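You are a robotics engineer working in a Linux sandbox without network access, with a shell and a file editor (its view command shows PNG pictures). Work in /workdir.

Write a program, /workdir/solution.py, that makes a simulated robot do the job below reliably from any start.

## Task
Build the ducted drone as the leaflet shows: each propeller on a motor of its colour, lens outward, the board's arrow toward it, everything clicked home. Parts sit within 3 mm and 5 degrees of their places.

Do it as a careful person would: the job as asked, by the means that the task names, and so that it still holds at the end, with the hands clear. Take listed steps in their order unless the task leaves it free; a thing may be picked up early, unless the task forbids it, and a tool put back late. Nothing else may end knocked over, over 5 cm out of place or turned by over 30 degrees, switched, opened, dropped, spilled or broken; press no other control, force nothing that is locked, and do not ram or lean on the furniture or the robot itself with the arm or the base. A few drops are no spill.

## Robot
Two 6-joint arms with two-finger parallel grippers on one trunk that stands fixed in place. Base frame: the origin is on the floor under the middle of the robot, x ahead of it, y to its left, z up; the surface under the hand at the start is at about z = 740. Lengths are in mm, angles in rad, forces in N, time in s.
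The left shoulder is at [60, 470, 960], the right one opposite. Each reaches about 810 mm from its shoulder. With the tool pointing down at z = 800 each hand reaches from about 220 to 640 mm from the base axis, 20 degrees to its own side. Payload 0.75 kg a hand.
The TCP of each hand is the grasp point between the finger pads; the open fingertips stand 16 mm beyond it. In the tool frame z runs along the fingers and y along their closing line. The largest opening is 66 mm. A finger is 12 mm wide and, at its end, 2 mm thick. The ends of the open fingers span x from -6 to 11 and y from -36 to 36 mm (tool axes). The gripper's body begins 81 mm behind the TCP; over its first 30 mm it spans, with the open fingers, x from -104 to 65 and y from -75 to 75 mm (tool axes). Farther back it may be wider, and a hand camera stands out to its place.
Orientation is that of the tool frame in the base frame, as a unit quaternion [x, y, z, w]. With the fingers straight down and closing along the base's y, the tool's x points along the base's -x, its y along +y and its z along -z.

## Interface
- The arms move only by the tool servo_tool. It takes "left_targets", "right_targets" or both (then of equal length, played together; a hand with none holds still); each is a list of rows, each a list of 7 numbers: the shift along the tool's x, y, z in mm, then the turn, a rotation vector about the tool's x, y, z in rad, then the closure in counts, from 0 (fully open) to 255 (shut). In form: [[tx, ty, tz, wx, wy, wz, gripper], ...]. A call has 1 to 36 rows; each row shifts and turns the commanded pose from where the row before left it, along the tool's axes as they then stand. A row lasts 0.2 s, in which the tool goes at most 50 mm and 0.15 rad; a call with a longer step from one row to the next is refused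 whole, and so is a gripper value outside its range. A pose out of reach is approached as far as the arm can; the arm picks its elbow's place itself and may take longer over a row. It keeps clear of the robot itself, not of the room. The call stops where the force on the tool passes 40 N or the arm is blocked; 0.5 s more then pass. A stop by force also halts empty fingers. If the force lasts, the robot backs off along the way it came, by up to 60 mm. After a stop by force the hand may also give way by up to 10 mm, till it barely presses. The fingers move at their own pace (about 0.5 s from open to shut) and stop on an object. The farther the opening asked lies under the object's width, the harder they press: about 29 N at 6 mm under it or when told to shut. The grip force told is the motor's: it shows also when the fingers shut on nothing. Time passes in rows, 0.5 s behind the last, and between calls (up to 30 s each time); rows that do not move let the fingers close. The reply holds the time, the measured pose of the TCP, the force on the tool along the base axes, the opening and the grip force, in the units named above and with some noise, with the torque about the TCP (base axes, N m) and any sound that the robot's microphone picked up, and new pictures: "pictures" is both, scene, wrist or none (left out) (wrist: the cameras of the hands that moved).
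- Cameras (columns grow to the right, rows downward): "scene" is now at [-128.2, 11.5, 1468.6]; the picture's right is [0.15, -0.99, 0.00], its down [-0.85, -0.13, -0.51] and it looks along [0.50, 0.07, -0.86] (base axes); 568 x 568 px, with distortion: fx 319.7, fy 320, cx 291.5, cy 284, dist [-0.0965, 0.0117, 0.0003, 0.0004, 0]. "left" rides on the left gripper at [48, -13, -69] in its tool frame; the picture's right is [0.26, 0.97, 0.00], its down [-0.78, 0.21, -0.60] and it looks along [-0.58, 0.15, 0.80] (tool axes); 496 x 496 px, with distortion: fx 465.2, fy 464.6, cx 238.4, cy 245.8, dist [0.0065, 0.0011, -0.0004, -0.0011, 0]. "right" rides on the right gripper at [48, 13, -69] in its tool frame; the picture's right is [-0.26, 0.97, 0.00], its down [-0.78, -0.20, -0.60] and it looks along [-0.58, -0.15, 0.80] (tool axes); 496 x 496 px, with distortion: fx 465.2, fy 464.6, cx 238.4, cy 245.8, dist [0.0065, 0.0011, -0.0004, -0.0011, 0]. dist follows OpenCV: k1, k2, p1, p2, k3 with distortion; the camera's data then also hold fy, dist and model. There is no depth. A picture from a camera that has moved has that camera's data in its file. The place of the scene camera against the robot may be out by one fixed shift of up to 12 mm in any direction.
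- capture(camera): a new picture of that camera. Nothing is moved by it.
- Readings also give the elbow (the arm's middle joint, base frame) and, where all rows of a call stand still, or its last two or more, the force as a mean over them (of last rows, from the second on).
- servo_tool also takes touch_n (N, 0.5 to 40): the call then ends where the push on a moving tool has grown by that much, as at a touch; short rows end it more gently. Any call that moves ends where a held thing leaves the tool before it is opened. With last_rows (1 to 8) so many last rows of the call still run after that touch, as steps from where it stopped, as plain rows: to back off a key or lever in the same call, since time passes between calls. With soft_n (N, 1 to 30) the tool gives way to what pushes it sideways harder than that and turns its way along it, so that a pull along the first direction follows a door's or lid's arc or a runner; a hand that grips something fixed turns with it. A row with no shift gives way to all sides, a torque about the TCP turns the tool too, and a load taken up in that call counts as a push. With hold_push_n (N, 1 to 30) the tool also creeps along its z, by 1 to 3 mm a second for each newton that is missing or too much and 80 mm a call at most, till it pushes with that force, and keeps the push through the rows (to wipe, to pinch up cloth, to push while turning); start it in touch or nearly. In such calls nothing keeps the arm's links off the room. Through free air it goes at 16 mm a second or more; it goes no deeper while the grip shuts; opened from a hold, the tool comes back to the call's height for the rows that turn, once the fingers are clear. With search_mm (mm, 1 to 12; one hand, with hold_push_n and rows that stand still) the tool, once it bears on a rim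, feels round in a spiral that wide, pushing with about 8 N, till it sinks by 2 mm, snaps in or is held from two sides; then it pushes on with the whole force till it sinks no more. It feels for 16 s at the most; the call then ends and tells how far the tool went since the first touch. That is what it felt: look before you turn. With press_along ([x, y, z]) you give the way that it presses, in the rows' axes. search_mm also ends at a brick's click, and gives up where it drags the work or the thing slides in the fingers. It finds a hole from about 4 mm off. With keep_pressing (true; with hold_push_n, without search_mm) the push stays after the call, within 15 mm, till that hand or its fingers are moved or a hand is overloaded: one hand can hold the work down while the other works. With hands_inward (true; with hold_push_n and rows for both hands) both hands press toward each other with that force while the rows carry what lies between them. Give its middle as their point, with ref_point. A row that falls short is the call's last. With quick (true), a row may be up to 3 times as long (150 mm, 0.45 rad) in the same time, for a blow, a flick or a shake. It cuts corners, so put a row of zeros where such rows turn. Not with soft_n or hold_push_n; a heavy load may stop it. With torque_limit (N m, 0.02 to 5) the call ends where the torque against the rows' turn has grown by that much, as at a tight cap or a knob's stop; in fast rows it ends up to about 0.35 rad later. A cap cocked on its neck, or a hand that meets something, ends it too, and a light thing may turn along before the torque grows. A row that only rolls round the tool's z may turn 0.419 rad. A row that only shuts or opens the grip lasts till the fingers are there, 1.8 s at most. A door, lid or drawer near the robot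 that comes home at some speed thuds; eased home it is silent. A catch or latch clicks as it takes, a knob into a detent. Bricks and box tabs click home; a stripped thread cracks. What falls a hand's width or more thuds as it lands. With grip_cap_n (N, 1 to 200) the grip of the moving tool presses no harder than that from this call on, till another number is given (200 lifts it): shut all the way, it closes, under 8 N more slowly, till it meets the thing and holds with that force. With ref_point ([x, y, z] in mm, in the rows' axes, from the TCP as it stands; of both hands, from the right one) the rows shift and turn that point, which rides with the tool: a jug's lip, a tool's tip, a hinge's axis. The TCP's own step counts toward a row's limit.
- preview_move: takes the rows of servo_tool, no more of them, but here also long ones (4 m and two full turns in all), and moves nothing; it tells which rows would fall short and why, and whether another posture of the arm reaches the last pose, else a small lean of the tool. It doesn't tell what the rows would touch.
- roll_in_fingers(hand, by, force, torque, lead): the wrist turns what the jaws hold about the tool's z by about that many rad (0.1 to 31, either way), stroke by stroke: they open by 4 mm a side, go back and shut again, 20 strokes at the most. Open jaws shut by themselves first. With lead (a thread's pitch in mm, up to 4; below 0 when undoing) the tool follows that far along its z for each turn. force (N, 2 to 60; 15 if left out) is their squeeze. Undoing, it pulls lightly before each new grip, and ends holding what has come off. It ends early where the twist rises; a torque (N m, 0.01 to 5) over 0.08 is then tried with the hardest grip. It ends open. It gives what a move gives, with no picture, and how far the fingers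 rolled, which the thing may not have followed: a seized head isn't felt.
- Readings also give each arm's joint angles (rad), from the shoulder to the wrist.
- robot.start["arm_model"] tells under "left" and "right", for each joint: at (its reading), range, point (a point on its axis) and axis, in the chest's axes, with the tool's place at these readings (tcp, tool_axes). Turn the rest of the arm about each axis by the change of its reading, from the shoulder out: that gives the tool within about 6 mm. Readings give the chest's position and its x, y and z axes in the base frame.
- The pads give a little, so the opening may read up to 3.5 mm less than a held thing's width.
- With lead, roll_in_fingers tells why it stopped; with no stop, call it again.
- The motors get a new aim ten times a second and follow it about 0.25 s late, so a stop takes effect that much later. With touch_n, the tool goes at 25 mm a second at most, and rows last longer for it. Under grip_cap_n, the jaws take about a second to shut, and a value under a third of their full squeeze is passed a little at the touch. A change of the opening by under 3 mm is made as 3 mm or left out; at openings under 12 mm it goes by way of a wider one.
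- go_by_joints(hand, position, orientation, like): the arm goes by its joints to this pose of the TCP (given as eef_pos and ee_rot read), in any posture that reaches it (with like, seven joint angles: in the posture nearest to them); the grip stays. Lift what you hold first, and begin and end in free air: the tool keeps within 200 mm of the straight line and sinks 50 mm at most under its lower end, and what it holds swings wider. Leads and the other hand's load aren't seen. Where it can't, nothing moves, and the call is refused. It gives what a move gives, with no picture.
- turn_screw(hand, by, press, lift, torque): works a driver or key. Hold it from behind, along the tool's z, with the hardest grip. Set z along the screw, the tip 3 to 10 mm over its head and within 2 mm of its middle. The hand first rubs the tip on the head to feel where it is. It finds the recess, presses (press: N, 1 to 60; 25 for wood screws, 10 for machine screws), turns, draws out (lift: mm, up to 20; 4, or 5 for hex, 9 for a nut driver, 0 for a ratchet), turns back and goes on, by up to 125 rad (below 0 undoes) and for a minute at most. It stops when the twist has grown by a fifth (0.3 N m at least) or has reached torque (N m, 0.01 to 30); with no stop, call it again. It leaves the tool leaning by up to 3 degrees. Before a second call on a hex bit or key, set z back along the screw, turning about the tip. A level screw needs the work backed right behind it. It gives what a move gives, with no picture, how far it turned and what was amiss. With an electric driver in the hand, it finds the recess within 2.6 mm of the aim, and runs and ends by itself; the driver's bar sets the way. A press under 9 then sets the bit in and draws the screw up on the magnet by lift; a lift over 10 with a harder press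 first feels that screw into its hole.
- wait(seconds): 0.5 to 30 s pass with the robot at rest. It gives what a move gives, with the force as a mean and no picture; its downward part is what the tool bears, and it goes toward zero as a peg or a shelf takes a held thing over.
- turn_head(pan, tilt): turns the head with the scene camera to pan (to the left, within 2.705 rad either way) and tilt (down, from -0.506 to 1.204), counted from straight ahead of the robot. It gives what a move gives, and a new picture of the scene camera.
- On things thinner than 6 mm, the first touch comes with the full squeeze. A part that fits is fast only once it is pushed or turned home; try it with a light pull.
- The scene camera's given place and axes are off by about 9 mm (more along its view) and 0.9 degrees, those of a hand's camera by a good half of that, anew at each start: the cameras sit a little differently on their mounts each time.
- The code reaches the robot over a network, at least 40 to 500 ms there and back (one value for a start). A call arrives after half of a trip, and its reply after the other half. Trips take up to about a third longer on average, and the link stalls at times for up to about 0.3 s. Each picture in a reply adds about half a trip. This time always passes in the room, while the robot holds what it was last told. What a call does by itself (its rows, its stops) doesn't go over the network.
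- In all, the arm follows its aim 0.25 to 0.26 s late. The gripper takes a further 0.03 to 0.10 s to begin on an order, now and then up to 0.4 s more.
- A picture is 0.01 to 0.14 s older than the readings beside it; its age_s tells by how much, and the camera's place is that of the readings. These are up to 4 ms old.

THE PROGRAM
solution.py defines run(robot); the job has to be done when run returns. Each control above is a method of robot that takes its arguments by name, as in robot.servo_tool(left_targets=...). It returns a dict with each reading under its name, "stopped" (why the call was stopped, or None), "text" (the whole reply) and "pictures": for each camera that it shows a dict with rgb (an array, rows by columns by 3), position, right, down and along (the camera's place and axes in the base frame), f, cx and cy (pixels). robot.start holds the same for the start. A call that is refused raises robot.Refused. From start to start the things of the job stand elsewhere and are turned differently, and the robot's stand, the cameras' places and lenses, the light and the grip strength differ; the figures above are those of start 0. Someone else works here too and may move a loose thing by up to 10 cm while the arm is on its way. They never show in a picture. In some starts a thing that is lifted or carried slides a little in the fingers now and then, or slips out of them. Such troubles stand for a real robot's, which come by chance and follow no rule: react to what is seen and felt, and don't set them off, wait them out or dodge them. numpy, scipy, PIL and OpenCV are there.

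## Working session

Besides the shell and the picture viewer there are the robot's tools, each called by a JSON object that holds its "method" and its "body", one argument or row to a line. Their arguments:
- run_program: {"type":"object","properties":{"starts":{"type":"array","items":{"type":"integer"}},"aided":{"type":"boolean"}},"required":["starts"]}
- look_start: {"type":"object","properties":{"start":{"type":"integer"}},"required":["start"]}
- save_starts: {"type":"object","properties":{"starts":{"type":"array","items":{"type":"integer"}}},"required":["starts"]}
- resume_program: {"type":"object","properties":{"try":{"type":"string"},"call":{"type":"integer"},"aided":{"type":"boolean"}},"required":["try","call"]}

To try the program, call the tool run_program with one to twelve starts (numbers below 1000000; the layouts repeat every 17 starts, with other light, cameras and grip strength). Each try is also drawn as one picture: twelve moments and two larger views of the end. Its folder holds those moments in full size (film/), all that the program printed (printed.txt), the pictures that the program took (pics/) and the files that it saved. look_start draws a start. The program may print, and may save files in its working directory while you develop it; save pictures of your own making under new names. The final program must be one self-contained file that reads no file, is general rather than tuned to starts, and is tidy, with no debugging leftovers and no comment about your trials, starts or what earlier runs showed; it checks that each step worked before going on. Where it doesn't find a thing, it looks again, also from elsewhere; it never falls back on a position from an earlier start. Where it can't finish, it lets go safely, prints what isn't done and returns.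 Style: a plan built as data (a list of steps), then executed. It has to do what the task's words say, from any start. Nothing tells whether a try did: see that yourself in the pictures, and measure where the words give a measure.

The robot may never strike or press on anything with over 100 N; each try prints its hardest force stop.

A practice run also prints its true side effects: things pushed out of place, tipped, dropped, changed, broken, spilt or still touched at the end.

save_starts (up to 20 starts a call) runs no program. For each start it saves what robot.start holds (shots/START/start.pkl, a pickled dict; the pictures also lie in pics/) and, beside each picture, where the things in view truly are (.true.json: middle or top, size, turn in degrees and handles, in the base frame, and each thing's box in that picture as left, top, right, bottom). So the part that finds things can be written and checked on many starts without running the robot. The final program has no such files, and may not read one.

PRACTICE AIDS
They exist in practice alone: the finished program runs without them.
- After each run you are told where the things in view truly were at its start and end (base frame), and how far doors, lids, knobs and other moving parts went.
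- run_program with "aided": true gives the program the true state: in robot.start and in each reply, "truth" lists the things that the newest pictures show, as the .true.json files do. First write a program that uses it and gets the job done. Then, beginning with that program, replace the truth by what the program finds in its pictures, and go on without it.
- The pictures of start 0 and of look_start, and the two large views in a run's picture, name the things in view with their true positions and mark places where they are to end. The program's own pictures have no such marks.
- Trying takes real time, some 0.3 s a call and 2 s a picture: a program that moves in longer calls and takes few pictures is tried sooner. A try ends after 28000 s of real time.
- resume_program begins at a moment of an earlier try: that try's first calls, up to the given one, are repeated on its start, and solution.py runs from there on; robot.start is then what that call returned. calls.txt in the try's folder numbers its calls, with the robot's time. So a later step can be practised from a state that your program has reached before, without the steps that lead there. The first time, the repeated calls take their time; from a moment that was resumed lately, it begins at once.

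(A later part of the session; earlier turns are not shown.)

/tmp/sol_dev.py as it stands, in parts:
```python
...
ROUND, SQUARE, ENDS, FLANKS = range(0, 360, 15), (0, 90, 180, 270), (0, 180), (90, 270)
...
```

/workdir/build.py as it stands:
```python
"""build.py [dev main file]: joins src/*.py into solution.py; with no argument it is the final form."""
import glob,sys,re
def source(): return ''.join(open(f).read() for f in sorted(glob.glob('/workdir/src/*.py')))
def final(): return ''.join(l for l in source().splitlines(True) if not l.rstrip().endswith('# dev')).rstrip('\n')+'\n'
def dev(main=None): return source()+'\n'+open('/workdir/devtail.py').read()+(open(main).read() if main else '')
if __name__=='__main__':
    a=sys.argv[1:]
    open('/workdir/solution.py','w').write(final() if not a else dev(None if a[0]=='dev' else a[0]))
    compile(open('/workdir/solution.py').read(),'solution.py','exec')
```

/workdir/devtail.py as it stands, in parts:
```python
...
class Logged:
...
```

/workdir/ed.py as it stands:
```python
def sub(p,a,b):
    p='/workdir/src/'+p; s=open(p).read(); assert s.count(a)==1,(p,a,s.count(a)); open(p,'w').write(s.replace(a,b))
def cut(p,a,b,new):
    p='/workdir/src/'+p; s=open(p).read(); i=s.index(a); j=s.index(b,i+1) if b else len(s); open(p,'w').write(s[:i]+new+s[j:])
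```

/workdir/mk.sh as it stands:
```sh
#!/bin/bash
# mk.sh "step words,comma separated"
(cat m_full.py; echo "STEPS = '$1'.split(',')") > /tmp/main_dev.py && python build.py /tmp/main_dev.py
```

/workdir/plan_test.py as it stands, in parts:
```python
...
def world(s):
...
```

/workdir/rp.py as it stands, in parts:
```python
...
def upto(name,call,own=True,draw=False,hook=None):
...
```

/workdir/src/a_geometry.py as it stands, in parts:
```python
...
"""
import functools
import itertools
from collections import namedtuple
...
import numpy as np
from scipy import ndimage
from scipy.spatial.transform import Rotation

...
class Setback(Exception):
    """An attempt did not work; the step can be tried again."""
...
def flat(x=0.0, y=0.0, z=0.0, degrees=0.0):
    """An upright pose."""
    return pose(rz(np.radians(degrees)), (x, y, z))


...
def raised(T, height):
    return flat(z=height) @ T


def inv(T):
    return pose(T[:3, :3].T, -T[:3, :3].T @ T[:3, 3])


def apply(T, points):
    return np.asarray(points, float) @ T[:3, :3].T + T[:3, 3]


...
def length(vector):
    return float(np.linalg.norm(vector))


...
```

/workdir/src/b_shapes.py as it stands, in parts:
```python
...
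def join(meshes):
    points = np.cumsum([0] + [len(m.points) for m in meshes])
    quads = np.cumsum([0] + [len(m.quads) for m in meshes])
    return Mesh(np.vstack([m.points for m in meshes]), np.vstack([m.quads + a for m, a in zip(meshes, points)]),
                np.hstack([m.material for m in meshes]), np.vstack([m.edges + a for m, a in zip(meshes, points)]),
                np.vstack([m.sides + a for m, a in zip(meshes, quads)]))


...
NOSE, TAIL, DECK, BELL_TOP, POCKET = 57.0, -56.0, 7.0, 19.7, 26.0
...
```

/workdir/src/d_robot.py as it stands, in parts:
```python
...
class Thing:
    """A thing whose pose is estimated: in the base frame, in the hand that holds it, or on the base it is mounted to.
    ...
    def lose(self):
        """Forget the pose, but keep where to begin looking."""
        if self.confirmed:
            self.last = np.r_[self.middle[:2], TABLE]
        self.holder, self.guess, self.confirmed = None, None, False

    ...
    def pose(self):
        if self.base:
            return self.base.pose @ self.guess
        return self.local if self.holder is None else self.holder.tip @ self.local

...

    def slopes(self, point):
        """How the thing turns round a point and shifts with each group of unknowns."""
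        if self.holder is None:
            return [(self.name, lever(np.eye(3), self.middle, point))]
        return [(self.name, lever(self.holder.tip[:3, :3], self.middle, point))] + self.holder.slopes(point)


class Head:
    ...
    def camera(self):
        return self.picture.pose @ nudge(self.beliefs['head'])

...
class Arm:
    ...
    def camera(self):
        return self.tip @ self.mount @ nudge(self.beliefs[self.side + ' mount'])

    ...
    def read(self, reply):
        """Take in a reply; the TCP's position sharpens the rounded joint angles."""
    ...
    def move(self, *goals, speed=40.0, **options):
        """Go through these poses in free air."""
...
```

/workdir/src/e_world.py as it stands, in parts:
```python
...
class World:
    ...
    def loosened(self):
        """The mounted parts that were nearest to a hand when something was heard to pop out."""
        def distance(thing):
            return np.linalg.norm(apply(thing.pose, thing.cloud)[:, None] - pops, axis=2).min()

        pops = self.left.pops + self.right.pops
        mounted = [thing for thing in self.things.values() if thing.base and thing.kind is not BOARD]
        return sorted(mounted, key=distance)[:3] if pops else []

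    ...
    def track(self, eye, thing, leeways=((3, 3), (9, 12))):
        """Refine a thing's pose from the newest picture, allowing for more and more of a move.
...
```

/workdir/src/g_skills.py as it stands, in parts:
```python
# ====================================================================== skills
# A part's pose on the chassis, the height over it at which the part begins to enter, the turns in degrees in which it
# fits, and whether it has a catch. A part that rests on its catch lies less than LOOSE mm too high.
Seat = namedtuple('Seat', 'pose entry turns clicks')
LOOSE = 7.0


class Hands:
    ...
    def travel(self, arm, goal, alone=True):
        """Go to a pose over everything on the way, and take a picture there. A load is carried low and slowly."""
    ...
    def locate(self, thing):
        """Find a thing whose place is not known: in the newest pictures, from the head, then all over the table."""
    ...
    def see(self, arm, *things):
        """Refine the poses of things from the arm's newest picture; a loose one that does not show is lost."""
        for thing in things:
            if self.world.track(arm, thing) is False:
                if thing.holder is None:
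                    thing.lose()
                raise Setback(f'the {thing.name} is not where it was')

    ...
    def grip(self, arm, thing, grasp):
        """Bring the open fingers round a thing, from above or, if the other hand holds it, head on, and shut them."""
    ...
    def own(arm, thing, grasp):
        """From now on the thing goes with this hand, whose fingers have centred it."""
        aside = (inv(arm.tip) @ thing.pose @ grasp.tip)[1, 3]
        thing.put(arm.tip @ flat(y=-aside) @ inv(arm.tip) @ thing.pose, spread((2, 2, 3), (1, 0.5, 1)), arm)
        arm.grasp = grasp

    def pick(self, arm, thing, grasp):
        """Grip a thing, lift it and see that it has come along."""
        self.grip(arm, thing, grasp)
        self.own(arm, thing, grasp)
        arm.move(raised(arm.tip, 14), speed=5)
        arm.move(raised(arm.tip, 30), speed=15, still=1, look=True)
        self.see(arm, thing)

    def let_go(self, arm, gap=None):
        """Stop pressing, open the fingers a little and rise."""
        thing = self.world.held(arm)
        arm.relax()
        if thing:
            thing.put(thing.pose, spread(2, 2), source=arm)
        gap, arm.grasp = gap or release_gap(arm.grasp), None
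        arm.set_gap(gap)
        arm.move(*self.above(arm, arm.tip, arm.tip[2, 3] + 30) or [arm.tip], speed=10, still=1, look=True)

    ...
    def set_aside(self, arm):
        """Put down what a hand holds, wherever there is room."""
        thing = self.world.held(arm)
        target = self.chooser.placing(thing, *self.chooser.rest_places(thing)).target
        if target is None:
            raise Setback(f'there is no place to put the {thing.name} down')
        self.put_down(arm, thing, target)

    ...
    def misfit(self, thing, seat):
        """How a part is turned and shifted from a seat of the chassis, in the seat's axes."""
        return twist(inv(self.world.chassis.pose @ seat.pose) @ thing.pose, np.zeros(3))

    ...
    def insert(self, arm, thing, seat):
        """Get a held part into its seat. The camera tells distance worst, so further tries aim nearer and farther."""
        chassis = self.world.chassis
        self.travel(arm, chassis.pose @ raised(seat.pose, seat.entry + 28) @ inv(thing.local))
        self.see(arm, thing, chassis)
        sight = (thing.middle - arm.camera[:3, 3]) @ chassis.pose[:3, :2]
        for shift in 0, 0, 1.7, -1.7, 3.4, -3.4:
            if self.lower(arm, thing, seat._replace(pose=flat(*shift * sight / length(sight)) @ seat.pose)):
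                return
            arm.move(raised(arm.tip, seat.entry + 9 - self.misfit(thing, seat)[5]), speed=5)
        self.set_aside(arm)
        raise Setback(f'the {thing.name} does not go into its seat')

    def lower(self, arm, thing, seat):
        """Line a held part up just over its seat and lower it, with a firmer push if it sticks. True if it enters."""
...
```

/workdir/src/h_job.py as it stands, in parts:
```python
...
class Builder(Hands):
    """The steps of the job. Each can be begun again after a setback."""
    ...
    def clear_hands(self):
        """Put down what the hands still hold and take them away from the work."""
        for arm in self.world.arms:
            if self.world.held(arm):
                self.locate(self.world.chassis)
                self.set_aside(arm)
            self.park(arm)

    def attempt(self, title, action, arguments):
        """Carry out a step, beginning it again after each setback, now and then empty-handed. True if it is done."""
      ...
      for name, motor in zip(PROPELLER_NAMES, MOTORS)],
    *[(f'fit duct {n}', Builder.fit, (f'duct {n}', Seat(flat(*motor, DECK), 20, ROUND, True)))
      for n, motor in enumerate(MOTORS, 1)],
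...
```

```bash
cd /workdir; cat devtail.py replay.py m_full.py ed.py | cut -c1-220
```

```text
# ---------------------------------------------------------------- development only
import pickle, time, sys, traceback, base64, zlib
np.set_printoptions(precision=2, suppress=True, linewidth=200)
DEG = np.array([57.3, 57.3, 57.3, 1, 1, 1]); DEBUG = {}; NOTES = []; DRAW = []; CALLS = []; OPT = dict(draw=False, echo=False, base=0)
def note(*a):
    s = '%3d ' % (len(CALLS) + OPT['base']) + ' '.join(('%.2f' % x if isinstance(x, float) else str(x)) for x in a); NOTES.append(s)
    if OPT['echo']: print(s)
def describe(T):
    return '(%.1f %.1f %.1f) yaw %.1f tilt %.1f' % (*T[:3, 3], heading(T[:3, 0] if abs(T[2, 2]) > 0.7 else T[:3, 2]), np.degrees(np.arccos(np.clip(T[2, 2], -1, 1))))
def report(eye, tag, *more):
    t, r = DEBUG['thing'], DEBUG['result']
    note('  ', tag, getattr(eye, 'side', 'head'), t.name, 'share %.2f hits %d odd %.1f blur %.0f/%d' % (r.share, r.hits, DEBUG['odd'], DEBUG.pop('blur', 0), DEBUG.pop('trials', 0)), DEBUG['res'] * (57.3, 57.3, 57.3, 1, 1
    if OPT['draw'] and 'outline' in DEBUG: DRAW.append((len(CALLS) + OPT['base'], t.name, tag, DEBUG['outline'], DEBUG['offset'], r.share))
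class Logged:
    def __init__(s, robot): s.robot, s.start, s.Refused = robot, robot.start, robot.Refused
    def __getattr__(s, name):
        def call(**kw):
            try: rep = getattr(s.robot, name)(**kw)
            except s.Refused as e:
                note('REFUSED', name, str(e)[:200]); CALLS.append((name, kw, str(e))); raise
            d = dict(rep); d['pictures'] = {n: {k: v for k, v in p.items() if k != 'rgb'} for n, p in rep.get('pictures', {}).items()}
            CALLS.append((name, kw, d))
            odd = [l for l in rep['text'].splitlines() if not l.startswith(('time', 'left', 'right', 'chest', 'head', 'stops so far', 'truth', 'taken'))]
            if odd: note('TEXT', ' | '.join(odd)[:300])
            return rep
        return call
def save_log(robot):
    if type(robot).__name__ == 'Replay': return
    open('notes.txt', 'w').write('\n'.join(NOTES) + '\n')
    pickle.dump(dict(start=robot.start, calls=CALLS), open('log.pkl', 'wb'))
def state_note():
    B = OPT['b'].world.beliefs
    for s in 'left', 'right': note('STATE', s, B[s + ' joints'] * 57.3, '+-', np.sqrt(np.diag(B.P))[B.slots[s + ' joints']] * 57.3)
    note('STATE chassis', OPT['b'].world.chassis.guess is not None and OPT['b'].world.chassis.middle)
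import glob,pickle,sys,types,cv2,numpy as np,build
def module(main=None):
    m=types.ModuleType('sol'); sys.modules['sol']=m; open('/tmp/sol_dev.py','w').write(build.dev(main)); exec(compile(build.dev(main),'/tmp/sol_dev.py','exec'),m.__dict__); return m
def folder(name): 
    f=glob.glob('runs/%s'%name) or glob.glob('runs/%s*'%name); assert len(f)==1,f; return f[0]
class Done(BaseException): pass
class Replay:
    replay=True
    class Refused(Exception): pass
    def __init__(s,name,stop=None):
        s.dir=folder(name); D=pickle.load(open(s.dir+'/log.pkl','rb')); s.start,s.calls,s.i,s.stop=D['start'],D['calls'],0,stop
        files=sorted(f for f in glob.glob(s.dir+'/pics/*.png')); n=sum(len(c[2]['pictures']) for c in s.calls if isinstance(c[2],dict)); s.files={}; it=iter(files[len(files)-n:])
        for i,c in enumerate(s.calls):
            if isinstance(c[2],dict):
                for k in sorted(c[2]['pictures']): s.files[i,k]=next(it); assert k in s.files[i,k]
    def reply(s,i):
        rep=s.calls[i][2]
        if isinstance(rep,str): raise s.Refused(rep)
        return dict(rep,pictures={k:dict(p,rgb=cv2.imread(s.files[i,k])[:,:,::-1].copy()) for k,p in rep['pictures'].items()})
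    def __getattr__(s,name):
        def call(**kw):
            if s.i>=len(s.calls) or s.i==s.stop: raise Done()
            n,k,rep=s.calls[s.i]
            if n!=name or set(k)!=set(kw) or k.get('pictures')!=kw.get('pictures'): print('replay diverges at call',s.i+1,n,name); raise Done()
            s.i+=1; return s.reply(s.i-1)
        return call
def drawn(entries,scale=2,crop=True):
    out=[]
    for n,name,tag,o,off,share in entries:
        p=o.picture; c=(o.pixels.min(0)+o.pixels.max(0))/2; h=int(np.clip(np.ptp(o.pixels,axis=0).max()*0.62+8,30,p.size[0]//2)) if crop else p.size[0]//2
        x0,y0=np.clip((c-h).astype(int),0,p.size-2*h); k=600/(2*h)
        img=cv2.resize(np.clip(255*(p.rgb[y0:y0+2*h,x0:x0+2*h]/255)**0.75,0,255).astype(np.uint8),(600,600),interpolation=cv2.INTER_CUBIC)
        P=lambda q: tuple(np.round(((q-(x0,y0)+0.5)*k-0.5)*16).astype(int))
        for q,nr,f in zip(o.pixels,o.normals,off):
            if np.isfinite(f): cv2.line(img,P(q),P(q+f*nr),(255,255,0),1,cv2.LINE_AA,4)
            cv2.circle(img,P(q),24,(0,255,255) if np.isfinite(f) else (255,0,0),-1,cv2.LINE_AA,4)
        cv2.putText(img,'%d %s %.2f'%(n,name,share),(4,24),0,0.9,(255,255,0),2); out.append(img)
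    return out
def sheet(ims,cols=4,size=380,labels=None,out='v/m.png'):
    import dev; dev.sheet(ims,out,cols,size,labels)
_run = run
def run(robot):
    if STEPS != ['']: PLAN[:] = [s for s in PLAN if any(k in s[0] for k in STEPS)]
    try: _run(Logged(robot))
    except Exception: traceback.print_exc()
    state_note(); save_log(robot)
def sub(p,a,b):
    p='/workdir/src/'+p; s=open(p).read(); assert s.count(a)==1,(p,a,s.count(a)); open(p,'w').write(s.replace(a,b))
def cut(p,a,b,new):
    p='/workdir/src/'+p; s=open(p).read(); i=s.index(a); j=s.index(b,i+1) if b else len(s); open(p,'w').write(s[:i]+new+s[j:])
```

```bash
cd /workdir; cp -r src old/src_ctx10; cat > e1.py <<'EOF'
from ed import *
sub('g_skills.py','''# A part's pose on the chassis, the height over it at which the part begins to enter, the turns in degrees in which it
# fits, and whether it has a catch. A part that rests on its catch lies less than LOOSE mm too high.
Seat = namedtuple('Seat', 'pose entry turns clicks')
''','''# A part's pose on the chassis, the height over it at which the part begins to enter, the turns in degrees in which it
# fits, whether it has a catch, and the heights that it is lowered to one after the other, lined up anew for each.
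# A part that rests on its catch lies less than LOOSE mm too high.
Seat = namedtuple('Seat', 'pose entry turns clicks stages', defaults=[(0,)])
''')
cut('g_skills.py','    def pick(self','    def let_go(self','''    def pick(self, arm, thing, grasp):
        """Grip a thing, lift it and see that it has come along, and that the chassis has not."""
        chassis = self.world.chassis
        self.grip(arm, thing, grasp)
        start, touching = arm.tip, chassis.guess is not None and chassis.distance(apply(thing.pose, thing.cloud)) < 4
        self.own(arm, thing, grasp)
        arm.move(raised(arm.tip, 14), speed=5)
        arm.move(raised(arm.tip, 30), speed=15, still=1, look=True)
        if touching and self.world.track(arm, chassis) is False:
            arm.move(start, speed=5, trust=0, still=1)
            self.let_go(arm)
            chassis.lose()
            raise Setback(f'the chassis did not stay put when the {thing.name} was lifted off it')
        self.see(arm, thing)

''')
cut('g_skills.py','''        chassis = self.world.chassis
        self.travel(arm, chassis.pose @ raised(seat.pose, seat.entry + 28)''','''        self.set_aside(arm)
        raise Setback(f'the {thing.name} does not go''','''        chassis, top = self.world.chassis, seat.stages[0] + seat.entry
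        self.travel(arm, chassis.pose @ raised(seat.pose, top + 28) @ inv(thing.local))
        self.see(arm, thing, chassis)
        sight = (thing.middle - arm.camera[:3, 3]) @ chassis.pose[:3, :2]
        for shift in 0, 0, 1.7, -1.7, 3.4, -3.4:
            aims = [flat(*shift * sight / length(sight), height) @ seat.pose for height in seat.stages]
            if all(self.lower(arm, thing, seat._replace(pose=aim)) for aim in aims):
                return
            arm.move(raised(arm.tip, top + 9 - self.misfit(thing, seat)[5]), speed=5)
''')
sub('h_job.py','Seat(flat(*motor, DECK), 20, ROUND, True)','Seat(flat(*motor, DECK), 6, ROUND, True, (12, 0))')
sub('h_job.py','''                self.locate(self.world.chassis)
                self.set_aside(arm)''','''                with contextlib.suppress(Setback):
                    self.locate(self.world.chassis)
                self.set_aside(arm)''')
sub('a_geometry.py','import functools\n','import contextlib\nimport functools\n')
sub('d_robot.py','''    def slopes(self, point):
        """How the thing turns round''','''    def distance(self, points):
        """How near the nearest of these points is."""
        return spatial.KDTree(apply(self.pose, self.cloud)).query(points)[0].min()

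    def slopes(self, point):
        """How the thing turns round''')
sub('a_geometry.py','from scipy import ndimage\n','from scipy import ndimage, spatial\n')
sub('e_world.py','''        def distance(thing):
            return np.linalg.norm(apply(thing.pose, thing.cloud)[:, None] - pops, axis=2).min()

''','')
sub('e_world.py','sorted(mounted, key=distance)[:3]','sorted(mounted, key=lambda thing: thing.distance(pops))[:3]')
EOF
python e1.py; awk 'length>120 && !/# dev$/ {print FILENAME": "FNR}' src/*.py; grep -n "def cloud" -A12 src/b_shapes.py
cat > m_graft.py <<'EOF'
# continues an old run from a call with the present skills (dev only)
def run(robot):
    import os
    here = os.getcwd(); sys.path.insert(0, '/workdir'); os.chdir('/workdir')
    import rp
    S, b = rp.upto(GRAFT[0], GRAFT[1])
    os.chdir(here)
    S.contextlib, S.spatial = contextlib, spatial
    exec(open('/workdir/src/g_skills.py').read() + open('/workdir/src/h_job.py').read(), S.__dict__)
    S.Thing.distance = Thing.distance
    b.__class__ = S.Builder
    R = S.Logged(robot)
    for eye in b.world.head, b.world.left, b.world.right: eye.robot = R
    S.OPT['base'] = 0
    exec(GRAFT[3], S.__dict__, dict(b=b))
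    steps = [s for s in S.PLAN if any(k in s[0] for k in GRAFT[2])]
    while steps and b.attempt(*steps[0]): steps.pop(0)
    b.attempt('clear the hands', S.Builder.clear_hands, ())
    print('left', [s[0] for s in steps])
    open('notes.txt', 'w').write('\n'.join(S.NOTES) + '\n')
EOF
(cat m_graft.py; echo "GRAFT = ('028_start105', 237, ['duct 2'], '')") > /tmp/main_g.py; python build.py /tmp/main_g.py; head -5 runs/028_start105/calls.txt; sed -n 235,240p runs/028_start105/calls.txt | cut -c1-150
```

```text
25:    def cloud(self):
26-        """Points along all edges, a few millimetres apart."""
27-        a, b = self.points[self.edges].transpose(1, 0, 2)
28-        count = np.ceil(np.linalg.norm(b - a, axis=1) / 3 + 1e-6).astype(int)
29-        edge = np.repeat(np.arange(len(a)), count)
30-        share = (np.arange(len(edge)) - np.repeat(np.cumsum(count) - count, count)) / count[edge]
31-        points = a[edge] + share[:, None] * (b - a)[edge]
32-        return points[np.unique(np.round(points / 3), axis=0, return_index=True)[1]]
33-
34-
35-def loft(loops, materials):
36-    """A skin over closed loops that run anticlockwise, from the underside to the top."""
37-    loops = np.array(loops, float)
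1 2.4 s go_by_joints
2 5.3 s go_by_joints
3 6.7 s turn_head
4 14.0 s servo_tool
5 19.4 s servo_tool
235 667.8 s servo_tool
236 673.9 s servo_tool
237 679.1 s servo_tool
238 682.3 s servo_tool
239 684.1 s servo_tool
240 685.3 s servo_tool
```

{"method": "resume_program", "body": {
  "try": "028_start105",
  "call": 237
}}

```text
start 105: the program ran to its end; ended at 960 s after 61 calls; force stops 0; side effects: none; picture: runs/029_start105/film.png
truly, at the start (base frame, mm): ducted drone chassis middle [553.0, 49.0, 753.0], turned 21.0 degrees; flight board middle [485.0, -156.0, 756.0], turned -79.0 degrees; duct middle [436.0, 411.0, 757.0], turned -95.0 degrees; small green propeller middle [373.0, -187.0, 758.0], turned -79.0 degrees; duct middle [553.0, 400.0, 757.0], turned -95.0 degrees; small pink propeller middle [420.0, -178.0, 758.0], turned -79.0 degrees; duct middle [438.0, 286.0, 757.0], turned -100.0 degrees; small pink propeller middle [392.0, -289.0, 758.0], turned -79.0 degrees; duct middle [542.0, 283.0, 757.0], turned -95.0 degrees; small green propeller middle [439.0, -281.0, 758.0], turned -79.0 degrees; nose camera middle [527.0, -117.0, 758.0], turned 107.0 degrees; tail antenna middle [469.0, -111.0, 754.0], turned 51.0 degrees; canopy middle [566.0, -155.0, 758.0], turned -79.0 degrees; clip-in battery middle [613.0, -266.0, 757.0], turned -125.0 degrees; small parts tray middle [493.0, -218.0, 749.0], turned -79.0 degrees; duct tray middle [489.0, 347.0, 745.0], turned -95.0 degrees
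truly, at the end (base frame, mm): ducted drone chassis middle [371.0, 3.0, 753.0], turned 4.0 degrees; duct middle [436.0, 411.0, 757.0], turned -95.0 degrees; small green propeller middle [431.0, 55.0, 764.0], turned -130.0 degrees; duct middle [438.0, -39.0, 759.0], turned 157.0 degrees; small pink propeller middle [304.0, 46.0, 764.0], turned -116.0 degrees; duct middle [438.0, 286.0, 757.0], turned -100.0 degrees; small pink propeller middle [438.0, -39.0, 764.0], turned -132.0 degrees; duct middle [311.0, -48.0, 759.0], turned -6.0 degrees; small green propeller middle [311.0, -48.0, 764.0], turned -129.0 degrees; nose camera middle [376.0, -57.0, 760.0], turned 4.0 degrees; tail antenna middle [367.0, 59.0, 775.0], turned 144.0 degrees; canopy middle [371.0, 3.0, 760.0], turned 4.0 degrees; clip-in battery middle [612.0, -266.0, 757.0], turned -125.0 degrees; duct tray middle [489.0, 347.0, 745.0], turned -95.0 degrees; small parts tray middle [492.0, -218.0, 749.0], turned -79.0 degrees
237 Setback on the way to fit duct 2: the duct 2 lies beside its seat
250 Setback on the way to fit duct 2: the chassis did not stay put when the duct 2 was lifted off it
266 Setback on the way to fit duct 2: the chassis did not stay put when the duct 2 was lifted off it
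left []
```

```bash
cd /workdir; awk '$1>=247' runs/029_start105/notes.txt | grep -v "trim\|fingers" | cut -c1-200 | tail -75
```

```text
250 SETBACK the chassis did not stay put when the duct 2 was lifted off it 
254      option right chassis share 0.86 hits 391 odd 1.1 blur 26/33 [ 0.24 -0.77  1.11 -1.68 -2.11 -2.41] (376.9 3.1 740.9) yaw -85.4 tilt 0.1
254      option right chassis share 0.34 hits 21 odd 0.5 blur 24/3 [-0.52  2.02 -2.7   0.38  2.3   1.46] (452.8 -64.1 740.1) yaw 171.4 tilt 0.1
254      option right chassis share 0.16 hits 12 odd 0.4 blur 24/3 [-0.4   1.58 -2.21  0.43  2.42  1.49] (449.7 -70.7 740.2) yaw 164.7 tilt 0.0
254      option right chassis share 0.18 hits 7 odd 1.0 blur 24/3 [ 0.14 -0.82  1.1  -5.42  1.6   1.55] (452.9 -81.5 740.4) yaw 154.6 tilt 0.1
254      option right chassis share 0.24 hits 15 odd 0.9 blur 23/5 [ 0.53 -1.82  2.58 -0.44 -4.04 -2.4 ] (449.5 -64.5 739.6) yaw 170.8 tilt 0.1
254    turn chassis [160.   0.]
254    found right chassis share 0.85 hits 385 odd 0.8 blur 27/33 [ 0.08  0.03  0.02  0.33 -0.16 -1.34] (376.9 3.0 740.9) yaw -85.4 tilt 0.1
254 workplace (380.0 -10.0 740.0) yaw -85.4 tilt 0.0 right cost 13 from 15 free 14
254 taking duct 2 0.51 right
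255    track right duct 2 share 0.95 hits 253 odd 1.0 blur 9/3 [-0.12 -0.91 -0.88 -0.21 -1.12 -1.41] (312.9 -44.9 749.1) yaw -55.8 tilt 8.7
256    track right duct 2 share 0.92 hits 257 odd 0.2 blur 3/1 [-0.16 -0.15 -0.12  0.07  0.05  0.13] (313.2 -44.6 748.9) yaw -55.8 tilt 8.8
257    track right duct 2 share 0.85 hits 205 odd 2.4 blur 4/1 [-0.51 -0.32 -0.11 -0.14 -0.08  0.47] (313.5 -44.7 748.6) yaw -55.9 tilt 9.1
259    track right duct 2 share 0.79 hits 190 odd 3.0 blur 0/0 [-0.57 -0.19 -0.34  0.08  0.13  0.06] (313.5 -44.5 748.8) yaw -55.7 tilt 9.4
259   align [ 0.49 -0.66 -0.05  0.88  1.02  1.36]
260 grip duct 2 gap 2.60 off [-0.22  0.68 -0.07  0.99  0.44  1.64]
262    track right chassis share 0.06 hits 30 odd 1.7 blur 5/1 [-0.05  0.27 -0.23 -0.02  1.13  0.67] (378.0 4.0 740.2) yaw -85.0 tilt 0.1
262    track right chassis share 0.09 hits 32 odd 31.2 blur 16/21 [-0.57  1.85 -2.74 -6.17 13.91  8.6 ] (393.6 7.7 742.8) yaw -82.0 tilt 0.2
262    track right chassis share 0.19 hits 35 odd 11.6 blur 58/99 [ -1.35   4.38  -5.85 -21.01  25.95  22.34] (417.0 5.4 741.7) yaw -77.9 tilt 0.2
266 SETBACK the chassis did not stay put when the duct 2 was lifted off it 
270      option right chassis share 0.80 hits 555 odd 0.9 blur 22/55 [ 0.16  0.02  0.19 -1.63 -1.47 -1.82] (374.4 6.1 740.8) yaw -84.2 tilt 0.2
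270      option right chassis share 0.12 hits 18 odd 0.4 blur 25/21 [-0.07  0.39 -0.5   3.35  0.59  0.16] (413.6 -80.1 739.7) yaw 144.6 tilt 0.0
270      option right chassis share 0.07 hits 14 odd 0.8 blur 27/27 [-0.14  1.11 -1.2   4.63 -0.24 -0.62] (407.1 -83.2 739.6) yaw 139.6 tilt 0.2
270      option right chassis share 0.22 hits 32 odd 1.1 blur 21/7 [ 0.13 -0.04 -0.1   1.26 -0.5   1.16] (444.9 -62.4 738.6) yaw 168.0 tilt 0.2
270      option right chassis share 0.15 hits 26 odd 2.9 blur 22/17 [ 0.55 -1.76  2.16  3.78 -7.06 -5.58] (429.2 -53.2 739.4) yaw 177.2 tilt 0.1
270      option right chassis share 0.42 hits 294 odd 0.8 blur 24/55 [0.2  0.01 0.17 0.16 1.72 0.38] (374.5 6.1 740.7) yaw 95.8 tilt 0.2
270    turn chassis [193. -12.]
270    found right chassis share 0.79 hits 550 odd 0.8 blur 22/55 [ 0.14  0.14  0.08  0.12 -0.13 -1.1 ] (374.4 6.1 740.8) yaw -84.2 tilt 0.2
270 workplace (370.0 -10.0 740.0) yaw -84.2 tilt 0.0 right cost 12 from 16 free 7
270 taking duct 2 0.89 right
271    track right duct 2 share 0.95 hits 236 odd 1.8 blur 9/3 [ 0.6   0.53  0.59  1.76 -2.08  0.78] (311.9 -42.6 748.0) yaw -56.2 tilt 8.2
272    track right duct 2 share 0.92 hits 231 odd 0.3 blur 3/1 [-0.19 -0.06  0.09  0.04  0.18 -0.22] (312.2 -42.7 748.7) yaw -56.2 tilt 8.4
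273    track right duct 2 share 0.90 hits 218 odd 0.9 blur 4/1 [-0.41 -0.17  0.11 -0.05 -0.09 -0.09] (312.2 -42.8 748.6) yaw -56.4 tilt 8.6
275    track right duct 2 share 0.90 hits 216 odd 0.9 blur 0/0 [-0.31 -0.14 -0.04 -0.04 -0.01 -0.17] (312.2 -42.8 748.7) yaw -56.5 tilt 8.7
275   align [ 0.1  -0.34 -0.35 -0.04 -0.12 -0.19]
276 grip duct 2 gap 2.60 off [-0.04  0.24 -0.05 -0.08 -0.11  0.59]
278    track right chassis share 0.80 hits 440 odd 2.4 blur 5/1 [ 0.01 -0.27  0.41  1.06  0.54 -0.47] (374.3 7.3 740.7) yaw -84.6 tilt 0.1
278    track right duct 2 share 0.74 hits 152 odd 0.4 blur 6/3 [-0.22 -0.91 -0.31  0.13 -0.32  0.08] (312.9 -42.1 793.3) yaw -56.6 tilt 9.2
279    track right duct 2 share 0.74 hits 150 odd 0.2 blur 0/0 [-0.07  0.05 -0.15  0.06  0.05 -0.07] (315.2 -45.6 795.0) yaw -24.0 tilt 0.3
279    track right chassis share 0.81 hits 309 odd 0.9 blur 5/1 [-0.09 -0.26  0.02  0.2   0.82 -0.53] (374.6 7.1 741.1) yaw -84.6 tilt 0.2
280    track right duct 2 share 0.75 hits 153 odd 0.5 blur 0/0 [-0.08 -0.02 -0.06  0.13  0.06  0.  ] (316.5 -43.1 773.7) yaw -24.6 tilt 1.1
280    track right chassis share 0.83 hits 243 odd 0.3 blur 4/1 [ 0.04 -0.22 -0.02 -0.03 -0.14 -0.03] (374.4 6.7 740.1) yaw -84.6 tilt 0.2
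280   went to 14.00 [ 1.06  0.19 -0.15 -0.04  3.33 14.49] [0.4 1.8 2.6]
281    track right duct 2 share 0.87 hits 185 odd 1.7 blur 0/0 [-0.4   0.11  0.13 -0.01 -0.14  0.05] (314.9 -46.5 762.3) yaw -24.8 tilt 0.5
281    track right chassis share 0.87 hits 182 odd 0.1 blur 7/1 [ 0.05 -0.05  0.17  0.06 -0.04  0.01] (374.3 6.8 740.1) yaw -84.6 tilt 0.1
281   went to 0.00 [ 0.14  0.26 -0.21 -0.02 -0.5   3.19] [-0.2 -0.2  2. ]
282    track right duct 2 share 0.87 hits 185 odd 1.1 blur 0/0 [-0.29  0.15  0.14 -0.01 -0.11  0.  ] (316.0 -45.9 758.7) yaw -24.4 tilt 0.5
282    track right chassis share 0.87 hits 168 odd 0.1 blur 8/1 [-0.02  0.11 -0.03  0.16  0.29 -0.14] (374.4 7.0 740.5) yaw -84.4 tilt 0.1
282   went to 0.00 [ 0.18 -0.04  0.07  0.68  0.38 -0.71] [-3.  -5.5  0.4]
283    track right duct 2 share 0.88 hits 185 odd 0.7 blur 0/0 [-0.21  0.13  0.09 -0.01 -0.08 -0.02] (316.1 -44.4 758.1) yaw -24.5 tilt 0.8
283    track right chassis share 0.89 hits 169 odd 0.1 blur 4/1 [-0.04  0.04 -0.05 -0.09 -0.06  0.01] (374.5 6.8 740.1) yaw -84.4 tilt 0.0
283   went to 14.00 [ 0.54  0.13 -0.04  0.05  2.   11.02] [-2.7 -3.8  1.1]
284    track right duct 2 share 0.83 hits 171 odd 0.8 blur 0/0 [-0.04  0.03  0.09  0.1  -0.11  0.1 ] (315.3 -45.5 751.2) yaw -24.8 tilt 0.2
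284    track right chassis share 0.75 hits 131 odd 0.4 blur 8/1 [-0.05  0.12  0.13 -0.08  0.02  0.59] (374.7 7.1 739.7) yaw -84.5 tilt 0.2
284   went to 0.00 [ 0.11  0.02 -0.23 -0.18  0.3   4.59] [0.1 0.3 2.5]
285    track right duct 2 share 0.84 hits 168 odd 2.1 blur 0/0 [-0.26 -0.03 -0.09 -0.   -0.14 -0.24] (315.6 -45.1 748.2) yaw -24.4 tilt 0.5
285    track right chassis share 0.78 hits 147 odd 1.7 blur 8/1 [ 0.26  0.32  0.32  0.03 -0.12  1.3 ] (374.8 7.4 739.1) yaw -84.6 tilt 0.5
285   went to 0.00 [ 0.39 -0.29  0.11 -0.12  0.61  1.61] [-1.7 -1.1  4. ]
286   pressed 7 [277.54 -28.29 761.69] [ 1.2  3.  10.4] 2.60
290    track right chassis share 0.89 hits 891 odd 2.7 blur 3/1 [ 0.17 -0.37  0.05 -0.39 -0.06 -1.31] (374.4 6.0 741.2) yaw -84.8 tilt 0.3
290    track right duct 2 share 1.00 hits 328 odd 0.0 blur 10/3 [-0.09  0.01 -0.3  -0.16  0.07 -0.17] (315.1 -45.7 748.2) yaw -24.3 tilt 0.6
293   pressed 11 [316.34 -43.76 761.59] [ 2.7  2.4 16.5] 65.00
294 TEXT heard: snap
294   pressed 17 [315.75 -44.58 760.32] [ 5.3  5.6 22.1] 64.60
297    track right chassis share 0.88 hits 804 odd 0.6 blur 5/3 [ 0.08 -0.11  0.03  0.42  0.51 -0.27] (374.2 7.0 740.7) yaw -84.8 tilt 0.1
297    track right duct 2 share 0.98 hits 324 odd 0.6 blur 6/3 [-0.69  0.04 -0.24  0.14 -0.19  0.41] (314.9 -45.4 746.8) yaw -24.2 tilt 0.7
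297   checked [ 0.54 -0.24  0.   -0.03  0.21 -0.36]
297 STEP clear the hands time 953
```

```bash
cd /workdir; ./mk.sh ""
```

```text
(no output)
```

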